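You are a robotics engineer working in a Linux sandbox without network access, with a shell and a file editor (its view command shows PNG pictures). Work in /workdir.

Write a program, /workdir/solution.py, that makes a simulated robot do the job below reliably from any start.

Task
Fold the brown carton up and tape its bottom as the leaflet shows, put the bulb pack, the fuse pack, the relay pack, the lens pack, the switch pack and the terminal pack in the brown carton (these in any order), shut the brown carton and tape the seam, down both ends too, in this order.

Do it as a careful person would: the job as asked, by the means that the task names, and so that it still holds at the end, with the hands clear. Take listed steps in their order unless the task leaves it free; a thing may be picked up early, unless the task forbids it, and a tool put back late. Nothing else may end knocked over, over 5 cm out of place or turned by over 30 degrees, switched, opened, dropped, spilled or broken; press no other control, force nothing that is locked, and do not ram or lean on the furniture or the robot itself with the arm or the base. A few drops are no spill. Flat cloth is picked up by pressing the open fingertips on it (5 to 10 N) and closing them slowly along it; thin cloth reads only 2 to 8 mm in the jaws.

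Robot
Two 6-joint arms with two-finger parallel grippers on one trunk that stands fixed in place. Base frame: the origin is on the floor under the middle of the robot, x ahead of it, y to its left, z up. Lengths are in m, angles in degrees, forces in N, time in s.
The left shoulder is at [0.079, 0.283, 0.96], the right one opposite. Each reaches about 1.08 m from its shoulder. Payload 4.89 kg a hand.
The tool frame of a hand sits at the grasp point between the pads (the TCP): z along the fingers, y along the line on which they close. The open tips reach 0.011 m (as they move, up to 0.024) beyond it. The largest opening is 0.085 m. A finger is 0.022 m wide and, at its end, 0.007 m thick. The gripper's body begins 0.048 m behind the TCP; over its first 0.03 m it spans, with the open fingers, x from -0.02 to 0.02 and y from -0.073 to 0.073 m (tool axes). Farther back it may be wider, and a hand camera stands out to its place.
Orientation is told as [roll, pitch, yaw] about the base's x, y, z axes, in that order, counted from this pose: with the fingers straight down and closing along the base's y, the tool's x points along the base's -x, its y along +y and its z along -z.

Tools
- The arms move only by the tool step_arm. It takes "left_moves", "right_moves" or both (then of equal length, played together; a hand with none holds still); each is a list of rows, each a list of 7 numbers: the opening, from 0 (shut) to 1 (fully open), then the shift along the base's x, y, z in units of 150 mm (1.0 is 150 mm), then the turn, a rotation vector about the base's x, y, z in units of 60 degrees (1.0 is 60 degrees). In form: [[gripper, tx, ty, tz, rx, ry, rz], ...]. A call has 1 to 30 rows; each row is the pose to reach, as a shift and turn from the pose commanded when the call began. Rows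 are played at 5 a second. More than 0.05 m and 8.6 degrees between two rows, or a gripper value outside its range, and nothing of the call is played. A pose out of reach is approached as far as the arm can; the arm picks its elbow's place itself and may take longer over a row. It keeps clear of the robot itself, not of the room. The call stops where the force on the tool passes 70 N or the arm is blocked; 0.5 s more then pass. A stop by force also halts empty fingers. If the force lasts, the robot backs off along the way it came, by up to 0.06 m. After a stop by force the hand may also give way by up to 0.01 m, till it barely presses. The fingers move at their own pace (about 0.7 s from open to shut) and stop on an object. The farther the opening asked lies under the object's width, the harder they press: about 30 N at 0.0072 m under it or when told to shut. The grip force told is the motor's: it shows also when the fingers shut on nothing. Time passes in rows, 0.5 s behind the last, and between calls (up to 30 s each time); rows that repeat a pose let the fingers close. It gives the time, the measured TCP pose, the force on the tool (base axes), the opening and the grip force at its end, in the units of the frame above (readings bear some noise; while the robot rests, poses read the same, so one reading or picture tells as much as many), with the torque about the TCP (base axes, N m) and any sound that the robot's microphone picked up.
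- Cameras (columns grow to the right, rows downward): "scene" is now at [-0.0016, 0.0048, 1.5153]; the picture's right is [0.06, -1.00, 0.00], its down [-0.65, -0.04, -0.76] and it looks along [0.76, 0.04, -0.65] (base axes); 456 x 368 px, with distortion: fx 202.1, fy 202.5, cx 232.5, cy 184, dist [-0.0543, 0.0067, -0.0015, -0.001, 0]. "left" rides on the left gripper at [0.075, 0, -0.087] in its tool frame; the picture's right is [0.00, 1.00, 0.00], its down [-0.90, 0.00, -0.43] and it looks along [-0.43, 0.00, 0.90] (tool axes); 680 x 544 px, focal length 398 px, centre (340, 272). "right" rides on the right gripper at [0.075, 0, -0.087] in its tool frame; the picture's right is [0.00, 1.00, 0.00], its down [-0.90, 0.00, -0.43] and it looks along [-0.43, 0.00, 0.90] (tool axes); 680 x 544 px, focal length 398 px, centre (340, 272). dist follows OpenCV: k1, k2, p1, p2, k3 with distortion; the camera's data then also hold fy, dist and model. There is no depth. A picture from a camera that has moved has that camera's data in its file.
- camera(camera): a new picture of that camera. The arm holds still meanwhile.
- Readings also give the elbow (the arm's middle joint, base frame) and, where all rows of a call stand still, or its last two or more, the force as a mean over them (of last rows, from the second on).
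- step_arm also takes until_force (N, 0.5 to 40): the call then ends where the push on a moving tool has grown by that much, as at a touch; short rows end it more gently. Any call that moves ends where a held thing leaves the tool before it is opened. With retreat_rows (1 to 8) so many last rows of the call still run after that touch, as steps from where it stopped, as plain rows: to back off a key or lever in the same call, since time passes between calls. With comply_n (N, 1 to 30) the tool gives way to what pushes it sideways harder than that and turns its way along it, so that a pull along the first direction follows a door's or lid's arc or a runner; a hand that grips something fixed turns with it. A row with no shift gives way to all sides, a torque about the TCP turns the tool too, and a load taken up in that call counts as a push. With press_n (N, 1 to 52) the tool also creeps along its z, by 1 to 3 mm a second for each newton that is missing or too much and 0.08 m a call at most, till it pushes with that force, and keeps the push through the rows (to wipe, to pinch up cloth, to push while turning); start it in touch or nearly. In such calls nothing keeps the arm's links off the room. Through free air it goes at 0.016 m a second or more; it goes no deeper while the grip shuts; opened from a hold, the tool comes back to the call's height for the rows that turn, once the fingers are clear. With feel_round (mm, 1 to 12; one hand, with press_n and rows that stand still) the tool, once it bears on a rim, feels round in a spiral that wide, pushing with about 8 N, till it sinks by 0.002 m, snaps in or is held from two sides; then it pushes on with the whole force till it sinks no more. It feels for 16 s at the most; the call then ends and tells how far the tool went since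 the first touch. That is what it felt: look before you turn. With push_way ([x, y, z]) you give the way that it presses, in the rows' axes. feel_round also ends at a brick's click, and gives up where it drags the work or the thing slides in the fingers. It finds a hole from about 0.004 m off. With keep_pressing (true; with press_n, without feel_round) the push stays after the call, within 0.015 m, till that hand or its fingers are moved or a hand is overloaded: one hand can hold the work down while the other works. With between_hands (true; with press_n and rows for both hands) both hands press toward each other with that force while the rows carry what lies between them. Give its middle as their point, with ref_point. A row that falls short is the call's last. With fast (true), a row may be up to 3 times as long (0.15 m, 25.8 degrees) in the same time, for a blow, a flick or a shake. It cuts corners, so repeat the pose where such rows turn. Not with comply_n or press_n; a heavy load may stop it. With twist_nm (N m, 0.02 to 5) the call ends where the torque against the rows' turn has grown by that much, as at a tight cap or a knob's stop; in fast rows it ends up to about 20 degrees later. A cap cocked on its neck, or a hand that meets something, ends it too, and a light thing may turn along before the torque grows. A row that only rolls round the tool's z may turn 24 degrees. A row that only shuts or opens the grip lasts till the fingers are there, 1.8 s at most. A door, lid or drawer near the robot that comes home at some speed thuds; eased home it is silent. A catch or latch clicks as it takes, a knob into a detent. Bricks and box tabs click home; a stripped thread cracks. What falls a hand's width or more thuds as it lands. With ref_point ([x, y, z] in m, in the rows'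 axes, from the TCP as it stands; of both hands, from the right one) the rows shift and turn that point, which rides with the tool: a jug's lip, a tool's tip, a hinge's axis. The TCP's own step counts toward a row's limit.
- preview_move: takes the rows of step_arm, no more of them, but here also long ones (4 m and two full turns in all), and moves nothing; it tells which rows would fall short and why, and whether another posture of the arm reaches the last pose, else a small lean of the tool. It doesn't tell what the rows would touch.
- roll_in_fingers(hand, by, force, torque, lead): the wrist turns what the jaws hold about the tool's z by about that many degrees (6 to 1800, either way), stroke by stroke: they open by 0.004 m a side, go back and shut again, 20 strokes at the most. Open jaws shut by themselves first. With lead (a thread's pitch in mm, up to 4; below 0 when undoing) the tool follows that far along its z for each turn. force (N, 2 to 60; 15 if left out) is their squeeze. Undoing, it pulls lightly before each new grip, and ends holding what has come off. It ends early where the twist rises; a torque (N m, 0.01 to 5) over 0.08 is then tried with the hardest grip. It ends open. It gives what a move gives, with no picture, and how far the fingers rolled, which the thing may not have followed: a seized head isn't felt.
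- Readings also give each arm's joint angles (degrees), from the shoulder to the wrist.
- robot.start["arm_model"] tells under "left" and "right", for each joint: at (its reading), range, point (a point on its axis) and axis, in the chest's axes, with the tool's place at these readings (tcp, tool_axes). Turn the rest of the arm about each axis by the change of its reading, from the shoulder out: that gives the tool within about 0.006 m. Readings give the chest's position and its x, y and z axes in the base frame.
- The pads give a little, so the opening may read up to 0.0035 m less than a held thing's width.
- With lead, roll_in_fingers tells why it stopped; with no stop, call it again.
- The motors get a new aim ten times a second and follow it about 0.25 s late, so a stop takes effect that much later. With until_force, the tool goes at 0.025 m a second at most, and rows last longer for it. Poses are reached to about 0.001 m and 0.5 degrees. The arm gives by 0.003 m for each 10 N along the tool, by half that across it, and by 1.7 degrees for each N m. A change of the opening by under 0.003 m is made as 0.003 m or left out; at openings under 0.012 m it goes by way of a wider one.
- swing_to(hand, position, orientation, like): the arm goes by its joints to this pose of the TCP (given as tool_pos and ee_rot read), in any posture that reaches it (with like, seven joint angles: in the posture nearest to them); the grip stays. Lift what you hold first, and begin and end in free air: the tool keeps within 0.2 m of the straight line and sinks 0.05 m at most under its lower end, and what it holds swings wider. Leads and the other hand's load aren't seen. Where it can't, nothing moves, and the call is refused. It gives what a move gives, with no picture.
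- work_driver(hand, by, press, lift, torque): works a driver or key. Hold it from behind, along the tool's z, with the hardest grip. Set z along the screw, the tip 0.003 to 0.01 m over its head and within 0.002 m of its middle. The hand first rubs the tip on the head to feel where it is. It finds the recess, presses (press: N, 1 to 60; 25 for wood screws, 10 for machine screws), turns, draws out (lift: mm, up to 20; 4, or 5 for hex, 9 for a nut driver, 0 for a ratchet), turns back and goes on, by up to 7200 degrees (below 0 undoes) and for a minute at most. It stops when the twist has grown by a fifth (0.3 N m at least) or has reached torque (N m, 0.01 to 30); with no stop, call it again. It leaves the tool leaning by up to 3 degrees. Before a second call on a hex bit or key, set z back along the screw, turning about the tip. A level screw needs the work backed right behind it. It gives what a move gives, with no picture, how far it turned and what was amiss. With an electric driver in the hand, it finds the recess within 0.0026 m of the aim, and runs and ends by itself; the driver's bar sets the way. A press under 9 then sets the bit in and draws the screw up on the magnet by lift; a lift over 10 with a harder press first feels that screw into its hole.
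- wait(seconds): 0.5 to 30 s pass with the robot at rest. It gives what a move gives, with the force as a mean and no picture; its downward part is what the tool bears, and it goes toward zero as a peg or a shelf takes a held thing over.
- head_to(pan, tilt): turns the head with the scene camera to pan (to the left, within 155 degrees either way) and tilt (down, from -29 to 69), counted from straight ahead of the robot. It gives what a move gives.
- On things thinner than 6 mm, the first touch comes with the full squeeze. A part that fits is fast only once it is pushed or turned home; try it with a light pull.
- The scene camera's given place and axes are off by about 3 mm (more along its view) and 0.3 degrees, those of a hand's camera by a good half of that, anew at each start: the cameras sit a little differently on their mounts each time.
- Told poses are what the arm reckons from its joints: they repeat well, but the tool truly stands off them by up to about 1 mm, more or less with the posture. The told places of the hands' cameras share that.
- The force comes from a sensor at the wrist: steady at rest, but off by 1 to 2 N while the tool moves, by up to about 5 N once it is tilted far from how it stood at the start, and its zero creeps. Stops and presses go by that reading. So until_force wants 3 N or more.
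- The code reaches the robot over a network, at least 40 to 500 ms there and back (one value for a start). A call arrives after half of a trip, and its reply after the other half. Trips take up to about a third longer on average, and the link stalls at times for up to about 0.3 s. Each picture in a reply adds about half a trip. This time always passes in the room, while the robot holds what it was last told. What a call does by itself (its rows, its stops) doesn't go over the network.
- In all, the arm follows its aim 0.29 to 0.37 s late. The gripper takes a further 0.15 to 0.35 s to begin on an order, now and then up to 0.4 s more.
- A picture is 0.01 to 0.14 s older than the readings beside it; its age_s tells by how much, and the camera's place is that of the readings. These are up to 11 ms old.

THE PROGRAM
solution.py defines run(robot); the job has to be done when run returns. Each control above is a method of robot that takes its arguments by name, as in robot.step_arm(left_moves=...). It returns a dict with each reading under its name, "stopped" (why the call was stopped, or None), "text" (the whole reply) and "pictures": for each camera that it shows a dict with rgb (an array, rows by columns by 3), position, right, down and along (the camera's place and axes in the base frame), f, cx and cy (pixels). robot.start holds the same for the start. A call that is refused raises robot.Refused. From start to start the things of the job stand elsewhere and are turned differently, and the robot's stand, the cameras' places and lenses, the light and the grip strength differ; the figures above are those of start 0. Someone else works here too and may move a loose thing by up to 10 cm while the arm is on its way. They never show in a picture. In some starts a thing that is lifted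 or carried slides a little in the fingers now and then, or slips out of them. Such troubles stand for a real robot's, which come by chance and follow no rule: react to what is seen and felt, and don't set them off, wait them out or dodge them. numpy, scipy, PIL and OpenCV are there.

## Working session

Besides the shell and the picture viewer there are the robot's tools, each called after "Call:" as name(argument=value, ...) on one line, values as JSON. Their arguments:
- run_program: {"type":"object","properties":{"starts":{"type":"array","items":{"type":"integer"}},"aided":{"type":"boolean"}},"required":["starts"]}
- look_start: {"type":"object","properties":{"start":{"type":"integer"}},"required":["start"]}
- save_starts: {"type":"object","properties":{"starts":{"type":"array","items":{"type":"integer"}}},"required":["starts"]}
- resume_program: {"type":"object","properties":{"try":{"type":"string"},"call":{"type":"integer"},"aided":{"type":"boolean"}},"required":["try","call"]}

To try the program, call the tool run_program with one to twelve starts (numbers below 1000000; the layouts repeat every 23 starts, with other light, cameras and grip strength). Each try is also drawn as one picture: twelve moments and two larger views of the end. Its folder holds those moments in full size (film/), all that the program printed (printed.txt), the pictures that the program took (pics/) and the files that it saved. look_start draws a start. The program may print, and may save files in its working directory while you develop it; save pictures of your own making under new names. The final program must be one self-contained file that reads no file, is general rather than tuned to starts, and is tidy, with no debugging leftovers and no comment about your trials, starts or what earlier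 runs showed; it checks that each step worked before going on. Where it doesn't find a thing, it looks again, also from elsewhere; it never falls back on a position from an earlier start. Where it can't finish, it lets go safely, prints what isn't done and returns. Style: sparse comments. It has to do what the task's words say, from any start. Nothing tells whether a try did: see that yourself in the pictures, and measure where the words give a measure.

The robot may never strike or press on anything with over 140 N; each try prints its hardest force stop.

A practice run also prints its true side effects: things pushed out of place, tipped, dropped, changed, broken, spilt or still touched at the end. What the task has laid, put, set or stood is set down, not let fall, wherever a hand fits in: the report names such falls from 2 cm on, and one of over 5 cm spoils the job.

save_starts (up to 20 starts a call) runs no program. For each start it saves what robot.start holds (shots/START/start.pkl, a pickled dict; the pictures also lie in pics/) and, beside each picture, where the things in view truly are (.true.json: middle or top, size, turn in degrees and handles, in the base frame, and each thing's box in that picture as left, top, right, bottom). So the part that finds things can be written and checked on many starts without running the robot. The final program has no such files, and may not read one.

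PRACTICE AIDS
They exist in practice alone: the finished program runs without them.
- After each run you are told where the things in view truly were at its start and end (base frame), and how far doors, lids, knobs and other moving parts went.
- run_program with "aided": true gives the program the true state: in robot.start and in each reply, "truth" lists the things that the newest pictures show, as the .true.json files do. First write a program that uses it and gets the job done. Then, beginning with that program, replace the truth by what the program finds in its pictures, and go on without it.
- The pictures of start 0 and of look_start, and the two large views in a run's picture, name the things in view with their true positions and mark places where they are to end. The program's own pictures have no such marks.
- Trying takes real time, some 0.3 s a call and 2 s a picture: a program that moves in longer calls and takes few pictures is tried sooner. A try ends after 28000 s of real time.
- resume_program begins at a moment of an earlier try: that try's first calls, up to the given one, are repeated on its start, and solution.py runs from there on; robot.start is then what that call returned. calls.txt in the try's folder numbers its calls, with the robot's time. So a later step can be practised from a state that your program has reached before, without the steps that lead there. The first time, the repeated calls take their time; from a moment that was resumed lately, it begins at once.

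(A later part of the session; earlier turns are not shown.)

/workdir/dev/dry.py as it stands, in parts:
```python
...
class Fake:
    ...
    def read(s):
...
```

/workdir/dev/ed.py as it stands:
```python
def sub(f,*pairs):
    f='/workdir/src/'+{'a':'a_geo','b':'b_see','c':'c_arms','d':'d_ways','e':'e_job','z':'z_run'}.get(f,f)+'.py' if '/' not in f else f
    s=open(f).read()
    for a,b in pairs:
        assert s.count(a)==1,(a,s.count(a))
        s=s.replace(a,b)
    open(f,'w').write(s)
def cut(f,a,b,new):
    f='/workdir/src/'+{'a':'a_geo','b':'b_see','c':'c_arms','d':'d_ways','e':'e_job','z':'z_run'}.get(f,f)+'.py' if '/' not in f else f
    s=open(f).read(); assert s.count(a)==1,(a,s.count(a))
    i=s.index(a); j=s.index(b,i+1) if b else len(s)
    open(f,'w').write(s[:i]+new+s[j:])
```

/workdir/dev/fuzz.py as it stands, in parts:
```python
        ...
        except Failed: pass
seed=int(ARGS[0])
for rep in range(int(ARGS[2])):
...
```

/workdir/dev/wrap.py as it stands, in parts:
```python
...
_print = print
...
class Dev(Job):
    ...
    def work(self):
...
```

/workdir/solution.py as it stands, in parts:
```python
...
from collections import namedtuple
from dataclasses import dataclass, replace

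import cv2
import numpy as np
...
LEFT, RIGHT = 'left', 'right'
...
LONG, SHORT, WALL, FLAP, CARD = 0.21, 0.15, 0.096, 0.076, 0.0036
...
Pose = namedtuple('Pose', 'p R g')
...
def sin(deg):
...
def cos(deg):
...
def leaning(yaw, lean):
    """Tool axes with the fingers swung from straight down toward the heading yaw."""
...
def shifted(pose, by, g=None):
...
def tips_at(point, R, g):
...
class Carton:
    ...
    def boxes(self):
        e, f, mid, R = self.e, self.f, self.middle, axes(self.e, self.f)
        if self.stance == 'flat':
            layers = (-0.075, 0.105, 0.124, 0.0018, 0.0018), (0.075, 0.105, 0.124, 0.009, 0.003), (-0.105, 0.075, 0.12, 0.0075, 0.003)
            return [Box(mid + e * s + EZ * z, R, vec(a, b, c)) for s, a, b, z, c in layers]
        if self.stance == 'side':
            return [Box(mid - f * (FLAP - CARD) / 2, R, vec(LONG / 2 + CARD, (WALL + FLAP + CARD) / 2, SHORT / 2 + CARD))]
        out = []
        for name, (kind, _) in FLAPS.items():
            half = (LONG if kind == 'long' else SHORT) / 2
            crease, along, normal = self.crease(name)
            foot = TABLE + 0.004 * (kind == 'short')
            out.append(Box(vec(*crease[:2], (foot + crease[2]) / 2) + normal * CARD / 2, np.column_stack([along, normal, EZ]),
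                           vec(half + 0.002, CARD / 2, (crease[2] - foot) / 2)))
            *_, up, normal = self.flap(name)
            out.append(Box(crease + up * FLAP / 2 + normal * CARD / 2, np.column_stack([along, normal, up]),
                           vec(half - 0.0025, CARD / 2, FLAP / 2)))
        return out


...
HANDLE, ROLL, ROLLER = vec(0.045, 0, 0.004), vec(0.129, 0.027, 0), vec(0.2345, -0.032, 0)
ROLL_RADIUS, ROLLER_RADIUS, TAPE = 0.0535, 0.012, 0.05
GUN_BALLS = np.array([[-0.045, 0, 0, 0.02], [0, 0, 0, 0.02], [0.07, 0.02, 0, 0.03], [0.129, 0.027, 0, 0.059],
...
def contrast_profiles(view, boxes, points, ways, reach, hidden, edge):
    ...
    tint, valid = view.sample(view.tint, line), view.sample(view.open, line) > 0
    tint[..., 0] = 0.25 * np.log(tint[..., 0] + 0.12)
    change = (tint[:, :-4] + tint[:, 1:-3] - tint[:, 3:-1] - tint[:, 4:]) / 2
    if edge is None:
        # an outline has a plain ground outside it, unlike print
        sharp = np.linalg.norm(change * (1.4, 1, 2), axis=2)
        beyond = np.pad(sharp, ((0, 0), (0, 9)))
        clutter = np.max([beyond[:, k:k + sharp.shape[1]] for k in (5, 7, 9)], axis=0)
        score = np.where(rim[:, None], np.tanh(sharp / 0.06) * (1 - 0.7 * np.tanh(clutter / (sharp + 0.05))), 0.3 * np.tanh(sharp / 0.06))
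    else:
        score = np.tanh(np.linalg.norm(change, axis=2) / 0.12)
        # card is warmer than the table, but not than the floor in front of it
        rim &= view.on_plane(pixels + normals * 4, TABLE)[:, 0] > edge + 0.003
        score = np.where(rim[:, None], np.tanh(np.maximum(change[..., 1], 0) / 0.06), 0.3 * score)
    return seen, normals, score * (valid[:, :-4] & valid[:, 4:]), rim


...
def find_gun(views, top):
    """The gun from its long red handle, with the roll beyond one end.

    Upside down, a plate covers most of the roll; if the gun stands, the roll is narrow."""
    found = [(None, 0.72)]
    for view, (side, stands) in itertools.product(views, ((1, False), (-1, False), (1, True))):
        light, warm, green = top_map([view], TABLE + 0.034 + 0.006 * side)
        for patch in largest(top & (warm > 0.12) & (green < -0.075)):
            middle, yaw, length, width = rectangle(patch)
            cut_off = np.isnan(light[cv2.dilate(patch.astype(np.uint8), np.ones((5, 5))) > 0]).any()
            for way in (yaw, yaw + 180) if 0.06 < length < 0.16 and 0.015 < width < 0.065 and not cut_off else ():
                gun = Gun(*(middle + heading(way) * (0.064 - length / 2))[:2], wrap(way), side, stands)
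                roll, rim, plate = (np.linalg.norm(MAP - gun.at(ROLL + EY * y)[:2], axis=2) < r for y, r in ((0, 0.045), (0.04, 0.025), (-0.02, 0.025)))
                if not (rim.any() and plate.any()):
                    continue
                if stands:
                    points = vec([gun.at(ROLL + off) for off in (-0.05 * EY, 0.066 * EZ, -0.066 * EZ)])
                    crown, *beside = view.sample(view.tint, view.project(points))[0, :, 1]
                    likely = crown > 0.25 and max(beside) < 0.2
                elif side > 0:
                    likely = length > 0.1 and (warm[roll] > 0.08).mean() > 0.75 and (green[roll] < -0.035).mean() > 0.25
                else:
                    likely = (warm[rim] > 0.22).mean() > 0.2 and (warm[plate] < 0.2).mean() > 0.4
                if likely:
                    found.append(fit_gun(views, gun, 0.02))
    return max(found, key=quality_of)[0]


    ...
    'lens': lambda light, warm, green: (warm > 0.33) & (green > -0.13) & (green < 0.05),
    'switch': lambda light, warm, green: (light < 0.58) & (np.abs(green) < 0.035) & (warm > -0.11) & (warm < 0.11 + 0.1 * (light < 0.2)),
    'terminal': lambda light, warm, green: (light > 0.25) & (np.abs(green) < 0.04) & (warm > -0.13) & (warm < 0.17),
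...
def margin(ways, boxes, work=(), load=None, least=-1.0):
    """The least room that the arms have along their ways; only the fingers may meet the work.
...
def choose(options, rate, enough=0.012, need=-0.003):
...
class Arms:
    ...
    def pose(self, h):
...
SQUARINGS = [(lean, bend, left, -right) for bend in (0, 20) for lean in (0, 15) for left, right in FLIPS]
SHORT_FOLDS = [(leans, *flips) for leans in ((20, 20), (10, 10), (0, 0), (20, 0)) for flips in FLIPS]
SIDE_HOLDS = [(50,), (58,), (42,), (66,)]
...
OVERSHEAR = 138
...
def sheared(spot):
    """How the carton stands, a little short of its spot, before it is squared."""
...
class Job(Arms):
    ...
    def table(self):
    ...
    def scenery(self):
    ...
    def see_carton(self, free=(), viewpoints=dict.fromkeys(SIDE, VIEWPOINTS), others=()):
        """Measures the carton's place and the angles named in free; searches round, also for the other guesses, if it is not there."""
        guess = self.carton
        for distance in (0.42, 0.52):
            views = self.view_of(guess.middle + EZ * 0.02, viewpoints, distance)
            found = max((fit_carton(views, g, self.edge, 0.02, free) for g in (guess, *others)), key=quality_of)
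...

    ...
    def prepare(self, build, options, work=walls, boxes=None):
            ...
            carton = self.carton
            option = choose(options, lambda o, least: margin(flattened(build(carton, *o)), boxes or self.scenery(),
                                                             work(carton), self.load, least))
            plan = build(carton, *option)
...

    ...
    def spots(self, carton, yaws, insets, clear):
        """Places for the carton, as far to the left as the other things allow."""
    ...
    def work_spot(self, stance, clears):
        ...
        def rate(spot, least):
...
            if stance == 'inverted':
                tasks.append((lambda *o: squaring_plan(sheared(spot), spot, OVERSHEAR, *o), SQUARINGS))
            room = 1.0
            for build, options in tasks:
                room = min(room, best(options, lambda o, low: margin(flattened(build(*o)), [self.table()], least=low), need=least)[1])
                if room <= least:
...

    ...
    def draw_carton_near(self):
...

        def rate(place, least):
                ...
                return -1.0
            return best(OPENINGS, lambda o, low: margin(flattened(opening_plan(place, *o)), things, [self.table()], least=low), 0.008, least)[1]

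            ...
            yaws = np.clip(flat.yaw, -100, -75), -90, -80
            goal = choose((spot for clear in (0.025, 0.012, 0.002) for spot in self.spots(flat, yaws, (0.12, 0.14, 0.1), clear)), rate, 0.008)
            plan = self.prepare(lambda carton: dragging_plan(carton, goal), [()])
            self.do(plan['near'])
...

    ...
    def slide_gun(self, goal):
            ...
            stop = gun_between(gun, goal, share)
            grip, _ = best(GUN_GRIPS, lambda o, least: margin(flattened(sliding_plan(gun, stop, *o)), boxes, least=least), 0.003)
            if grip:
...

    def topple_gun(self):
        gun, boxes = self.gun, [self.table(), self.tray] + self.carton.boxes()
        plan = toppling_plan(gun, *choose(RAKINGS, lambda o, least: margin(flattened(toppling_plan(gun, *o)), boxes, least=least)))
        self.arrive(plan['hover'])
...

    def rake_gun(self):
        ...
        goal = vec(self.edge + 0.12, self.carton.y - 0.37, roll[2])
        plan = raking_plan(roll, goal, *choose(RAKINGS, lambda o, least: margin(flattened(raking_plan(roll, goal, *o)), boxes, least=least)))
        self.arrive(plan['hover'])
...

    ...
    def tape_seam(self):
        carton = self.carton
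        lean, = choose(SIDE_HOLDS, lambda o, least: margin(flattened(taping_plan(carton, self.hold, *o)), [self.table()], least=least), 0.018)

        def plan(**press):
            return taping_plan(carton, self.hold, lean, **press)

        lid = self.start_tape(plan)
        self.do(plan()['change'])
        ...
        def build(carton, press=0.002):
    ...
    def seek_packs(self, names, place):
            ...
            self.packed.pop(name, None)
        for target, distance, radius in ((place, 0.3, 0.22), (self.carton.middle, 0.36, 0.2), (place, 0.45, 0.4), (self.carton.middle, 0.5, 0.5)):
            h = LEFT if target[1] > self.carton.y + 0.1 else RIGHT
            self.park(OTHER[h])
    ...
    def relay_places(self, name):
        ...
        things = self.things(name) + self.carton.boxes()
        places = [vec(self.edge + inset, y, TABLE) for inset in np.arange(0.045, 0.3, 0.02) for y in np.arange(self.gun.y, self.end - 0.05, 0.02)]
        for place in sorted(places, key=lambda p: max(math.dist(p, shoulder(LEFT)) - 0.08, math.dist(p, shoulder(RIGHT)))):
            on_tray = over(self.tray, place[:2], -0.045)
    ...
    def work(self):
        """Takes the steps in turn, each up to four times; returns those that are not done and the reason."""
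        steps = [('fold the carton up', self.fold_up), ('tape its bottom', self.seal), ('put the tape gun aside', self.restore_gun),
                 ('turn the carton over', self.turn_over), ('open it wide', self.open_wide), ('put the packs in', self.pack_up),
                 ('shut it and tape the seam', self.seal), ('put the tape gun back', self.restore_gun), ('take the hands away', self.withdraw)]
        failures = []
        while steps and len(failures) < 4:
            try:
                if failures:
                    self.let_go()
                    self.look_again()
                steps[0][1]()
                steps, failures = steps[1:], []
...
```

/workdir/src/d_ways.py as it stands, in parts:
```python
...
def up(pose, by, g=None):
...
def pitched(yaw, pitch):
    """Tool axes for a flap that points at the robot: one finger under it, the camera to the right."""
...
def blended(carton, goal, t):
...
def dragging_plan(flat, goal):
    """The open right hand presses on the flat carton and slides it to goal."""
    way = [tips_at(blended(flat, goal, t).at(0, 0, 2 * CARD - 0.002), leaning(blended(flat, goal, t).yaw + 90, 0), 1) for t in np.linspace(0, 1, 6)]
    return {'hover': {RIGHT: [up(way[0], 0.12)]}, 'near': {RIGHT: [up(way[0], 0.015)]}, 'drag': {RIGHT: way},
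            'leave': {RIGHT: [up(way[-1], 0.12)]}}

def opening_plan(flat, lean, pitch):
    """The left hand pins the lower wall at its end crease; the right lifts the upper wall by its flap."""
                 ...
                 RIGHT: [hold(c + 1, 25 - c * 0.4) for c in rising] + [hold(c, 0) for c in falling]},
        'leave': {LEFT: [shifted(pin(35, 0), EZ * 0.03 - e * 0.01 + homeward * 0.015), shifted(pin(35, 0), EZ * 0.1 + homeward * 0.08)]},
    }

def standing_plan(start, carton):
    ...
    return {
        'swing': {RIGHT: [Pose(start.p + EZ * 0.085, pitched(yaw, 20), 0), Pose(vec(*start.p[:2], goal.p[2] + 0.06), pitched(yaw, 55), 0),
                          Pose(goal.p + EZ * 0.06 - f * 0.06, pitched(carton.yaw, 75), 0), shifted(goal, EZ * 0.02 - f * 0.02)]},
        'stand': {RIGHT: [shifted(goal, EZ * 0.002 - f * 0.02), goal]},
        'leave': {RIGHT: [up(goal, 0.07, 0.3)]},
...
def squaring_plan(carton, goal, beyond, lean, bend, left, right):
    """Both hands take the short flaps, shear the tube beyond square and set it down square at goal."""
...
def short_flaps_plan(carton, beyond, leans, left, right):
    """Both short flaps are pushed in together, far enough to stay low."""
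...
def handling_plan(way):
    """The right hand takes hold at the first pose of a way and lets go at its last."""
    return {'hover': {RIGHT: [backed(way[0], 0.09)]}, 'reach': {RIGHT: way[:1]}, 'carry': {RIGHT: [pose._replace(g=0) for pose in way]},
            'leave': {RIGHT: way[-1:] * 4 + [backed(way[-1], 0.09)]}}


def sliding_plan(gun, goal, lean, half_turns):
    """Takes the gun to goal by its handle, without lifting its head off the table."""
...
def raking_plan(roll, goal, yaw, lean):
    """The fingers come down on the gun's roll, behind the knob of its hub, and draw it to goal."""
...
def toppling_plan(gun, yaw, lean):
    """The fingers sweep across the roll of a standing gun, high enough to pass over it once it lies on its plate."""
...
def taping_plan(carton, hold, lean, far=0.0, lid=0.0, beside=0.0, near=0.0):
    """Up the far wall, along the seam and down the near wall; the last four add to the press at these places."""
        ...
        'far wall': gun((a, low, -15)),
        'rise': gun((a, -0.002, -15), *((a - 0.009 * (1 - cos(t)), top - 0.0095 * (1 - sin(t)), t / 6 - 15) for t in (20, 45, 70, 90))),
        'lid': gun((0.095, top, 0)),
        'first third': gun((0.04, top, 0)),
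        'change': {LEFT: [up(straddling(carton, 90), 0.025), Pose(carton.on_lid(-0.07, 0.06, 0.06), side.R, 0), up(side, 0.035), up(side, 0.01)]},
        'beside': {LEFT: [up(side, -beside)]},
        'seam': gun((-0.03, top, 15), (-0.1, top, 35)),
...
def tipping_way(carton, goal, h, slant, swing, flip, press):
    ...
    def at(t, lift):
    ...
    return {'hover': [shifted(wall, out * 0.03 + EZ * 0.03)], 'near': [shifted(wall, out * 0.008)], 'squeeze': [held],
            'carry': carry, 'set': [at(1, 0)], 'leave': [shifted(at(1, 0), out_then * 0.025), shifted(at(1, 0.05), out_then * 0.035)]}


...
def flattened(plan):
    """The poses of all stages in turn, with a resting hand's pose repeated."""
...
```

```bash
cd /workdir && cat > dev/sig.py <<'EOF'
import sys,hashlib
sys.argv=['x','300','0,2,9,13,20','1']
src=open('/workdir/dev/fuzz.py').read().replace("seed=int(ARGS[0])","""
H=hashlib.md5(); _sa=Fake.step_arm
def sa(s,**m):
    H.update(repr([(k,np.round(v,4).tolist()) for k,v in m.items()]).replace('-0.0,','0.0,').encode()); return _sa(s,**m)
Fake.step_arm=sa
seed=int(ARGS[0])""")
exec(src); _print(H.hexdigest())
EOF
python3 dev/sig.py | tail -1; cp -r src /tmp/src_w11b; python3 - <<'EOF'
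exec(open('/workdir/dev/ed.py').read())
sub('a',("ROLL_RADIUS, ROLLER_RADIUS, TAPE = 0.0535, 0.012, 0.05","ROLLER_RADIUS = 0.012"),
("from dataclasses import dataclass, replace\n","from dataclasses import dataclass, replace\nfrom functools import partial\n"),
("""            layers = (-0.075, 0.105, 0.124, 0.0018, 0.0018), (0.075, 0.105, 0.124, 0.009, 0.003), (-0.105, 0.075, 0.12, 0.0075, 0.003)
""","""            layers = [(-0.075, 0.105, 0.124, 0.0018, 0.0018), (0.075, 0.105, 0.124, 0.009, 0.003),
                      (-0.105, 0.075, 0.12, 0.0075, 0.003)]
"""))
sub('b',("""        score = np.where(rim[:, None], np.tanh(sharp / 0.06) * (1 - 0.7 * np.tanh(clutter / (sharp + 0.05))), 0.3 * np.tanh(sharp / 0.06))
""","""        score = np.tanh(sharp / 0.06) * np.where(rim[:, None], 1 - 0.7 * np.tanh(clutter / (sharp + 0.05)), 0.3)
"""),
("""axis=2) < r for y, r in""","""axis=2) < r
                                    for y, r in"""),
("""(light < 0.58) & (np.abs(green) < 0.035) & (warm > -0.11) & (warm < 0.11 + 0.1 * (light < 0.2)),""",
"""((light < 0.58) & (np.abs(green) < 0.035)
                                          & (warm > -0.11) & (warm < 0.11 + 0.1 * (light < 0.2))),"""))
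sub('d',("""    way = [tips_at(blended(flat, goal, t).at(0, 0, 2 * CARD - 0.002), leaning(blended(flat, goal, t).yaw + 90, 0), 1) for t in np.linspace(0, 1, 6)]
""","""    places = [blended(flat, goal, t) for t in np.linspace(0, 1, 6)]
    way = [tips_at(place.at(0, 0, 2 * CARD - 0.002), leaning(place.yaw + 90, 0), 1) for place in places]
"""),
("""homeward * 0.015), shifted(pin""","""homeward * 0.015),
                         shifted(pin"""),
("""pitched(yaw, 20), 0), Pose(vec""","""pitched(yaw, 20), 0),
                          Pose(vec"""),
("""pitched(carton.yaw, 75), 0), shifted""","""pitched(carton.yaw, 75), 0),
                          shifted"""),
("""{RIGHT: way[:1]}, 'carry': {RIGHT: [pose._replace(g=0) for pose in way]},
""","""{RIGHT: way[:1]},
            'carry': {RIGHT: [pose._replace(g=0) for pose in way]},
"""),
("""    return {
        'ready'""","""    arc = [(a - 0.009 * (1 - cos(t)), top - 0.0095 * (1 - sin(t)), t / 6 - 15) for t in (20, 45, 70, 90)]
    return {
        'ready'"""),
("*((a - 0.009 * (1 - cos(t)), top - 0.0095 * (1 - sin(t)), t / 6 - 15) for t in (20, 45, 70, 90))),","*arc),"),
("""side.R, 0), up(side, 0.035)""","""side.R, 0),
                          up(side, 0.035)"""),
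("""'set': [at(1, 0)], 'leave'""","""'set': [at(1, 0)],
            'leave'"""))
open('/workdir/src/d_ways.py','a').write('''

def room_for(build, boxes, work=(), load=None):
    """Rates a plan's options by the room that they leave the arms."""
    return lambda option, least: margin(flattened(build(*option)), boxes, work, load, least)
''')
sub('e',('''        """Measures the carton's place and the angles named in free; searches round, also for the other guesses, if it is not there."""''',
'''        """Measures the carton's place and the angles named in free.

        If it is not there, searches round, also for the other guesses."""'''),
("""choose(options, lambda o, least: margin(flattened(build(carton, *o)), boxes or self.scenery(),
                                                             work(carton), self.load, least))""",
"choose(options, room_for(partial(build, carton), boxes or self.scenery(), work(carton), self.load))"),
("""            tasks = [(lambda *o: short_flaps_plan(spot, 125, *o), SHORT_FOLDS),
                     (lambda *o: taping_plan(spot, hold, *o), SIDE_HOLDS)]""",
"""            tasks = [(partial(short_flaps_plan, spot, 125), SHORT_FOLDS), (partial(taping_plan, spot, hold), SIDE_HOLDS)]"""),
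("(lambda *o: squaring_plan(sheared(spot), spot, OVERSHEAR, *o), SQUARINGS))","(partial(squaring_plan, sheared(spot), spot, OVERSHEAR), SQUARINGS))"),
("lambda o, low: margin(flattened(build(*o)), [self.table()], least=low)","room_for(build, [self.table()])"),
("lambda o, low: margin(flattened(opening_plan(place, *o)), things, [self.table()], least=low)","room_for(partial(opening_plan, place), things, [self.table()])"),
("""            goal = choose((spot for clear in (0.025, 0.012, 0.002) for spot in self.spots(flat, yaws, (0.12, 0.14, 0.1), clear)), rate, 0.008)
""","""            spots = (spot for clear in (0.025, 0.012, 0.002) for spot in self.spots(flat, yaws, (0.12, 0.14, 0.1), clear))
            goal = choose(spots, rate, 0.008)
"""),
("lambda o, least: margin(flattened(raking_plan(roll, goal, *o)), boxes, least=least)","room_for(partial(raking_plan, roll, goal), boxes)"),
("lambda o, least: margin(flattened(toppling_plan(gun, *o)), boxes, least=least)","room_for(partial(toppling_plan, gun), boxes)"),
("lambda o, least: margin(flattened(sliding_plan(gun, stop, *o)), boxes, least=least)","room_for(partial(sliding_plan, gun, stop), boxes)"),
("""lambda o, least: margin(flattened(taping_plan(carton, self.hold, *o)), [self.table()], least=least), 0.018)

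        def plan(**press):
            return taping_plan(carton, self.hold, lean, **press)

""","""room_for(partial(taping_plan, carton, self.hold), [self.table()]), 0.018)
        plan = partial(taping_plan, carton, self.hold, lean)
"""),
("""        for target, distance, radius in ((place, 0.3, 0.22), (self.carton.middle, 0.36, 0.2), (place, 0.45, 0.4), (self.carton.middle, 0.5, 0.5)):
""","""        middle = self.carton.middle
        for target, distance, radius in ((place, 0.3, 0.22), (middle, 0.36, 0.2), (place, 0.45, 0.4), (middle, 0.5, 0.5)):
"""),
("np.arange(0.045, 0.3, 0.02) for y in","np.arange(0.045, 0.3, 0.02)\n                  for y in"),
("""        steps = [('fold the carton up', self.fold_up), ('tape its bottom', self.seal), ('put the tape gun aside', self.restore_gun),
                 ('turn the carton over', self.turn_over), ('open it wide', self.open_wide), ('put the packs in', self.pack_up),
                 ('shut it and tape the seam', self.seal), ('put the tape gun back', self.restore_gun), ('take the hands away', self.withdraw)]
""","""        steps = [('fold the carton up', self.fold_up),
                 ('tape its bottom', self.seal),
                 ('put the tape gun aside', self.restore_gun),
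                 ('turn the carton over', self.turn_over),
                 ('open it wide', self.open_wide),
                 ('put the packs in', self.pack_up),
                 ('shut it and tape the seam', self.seal),
                 ('put the tape gun back', self.restore_gun),
                 ('take the hands away', self.withdraw)]
"""))
EOF
python3 dev/sig.py | tail -1; grep -n "ROLL_RADIUS\|TAPE\b" dev/wrap.py src/*.py | head; dev/build;  awk 'length>130' solution.py | wc -l
```

```text
91f7585ba314daf6cbbbd37a9f7e32fa
91f7585ba314daf6cbbbd37a9f7e32fa
2226 lines
4
```

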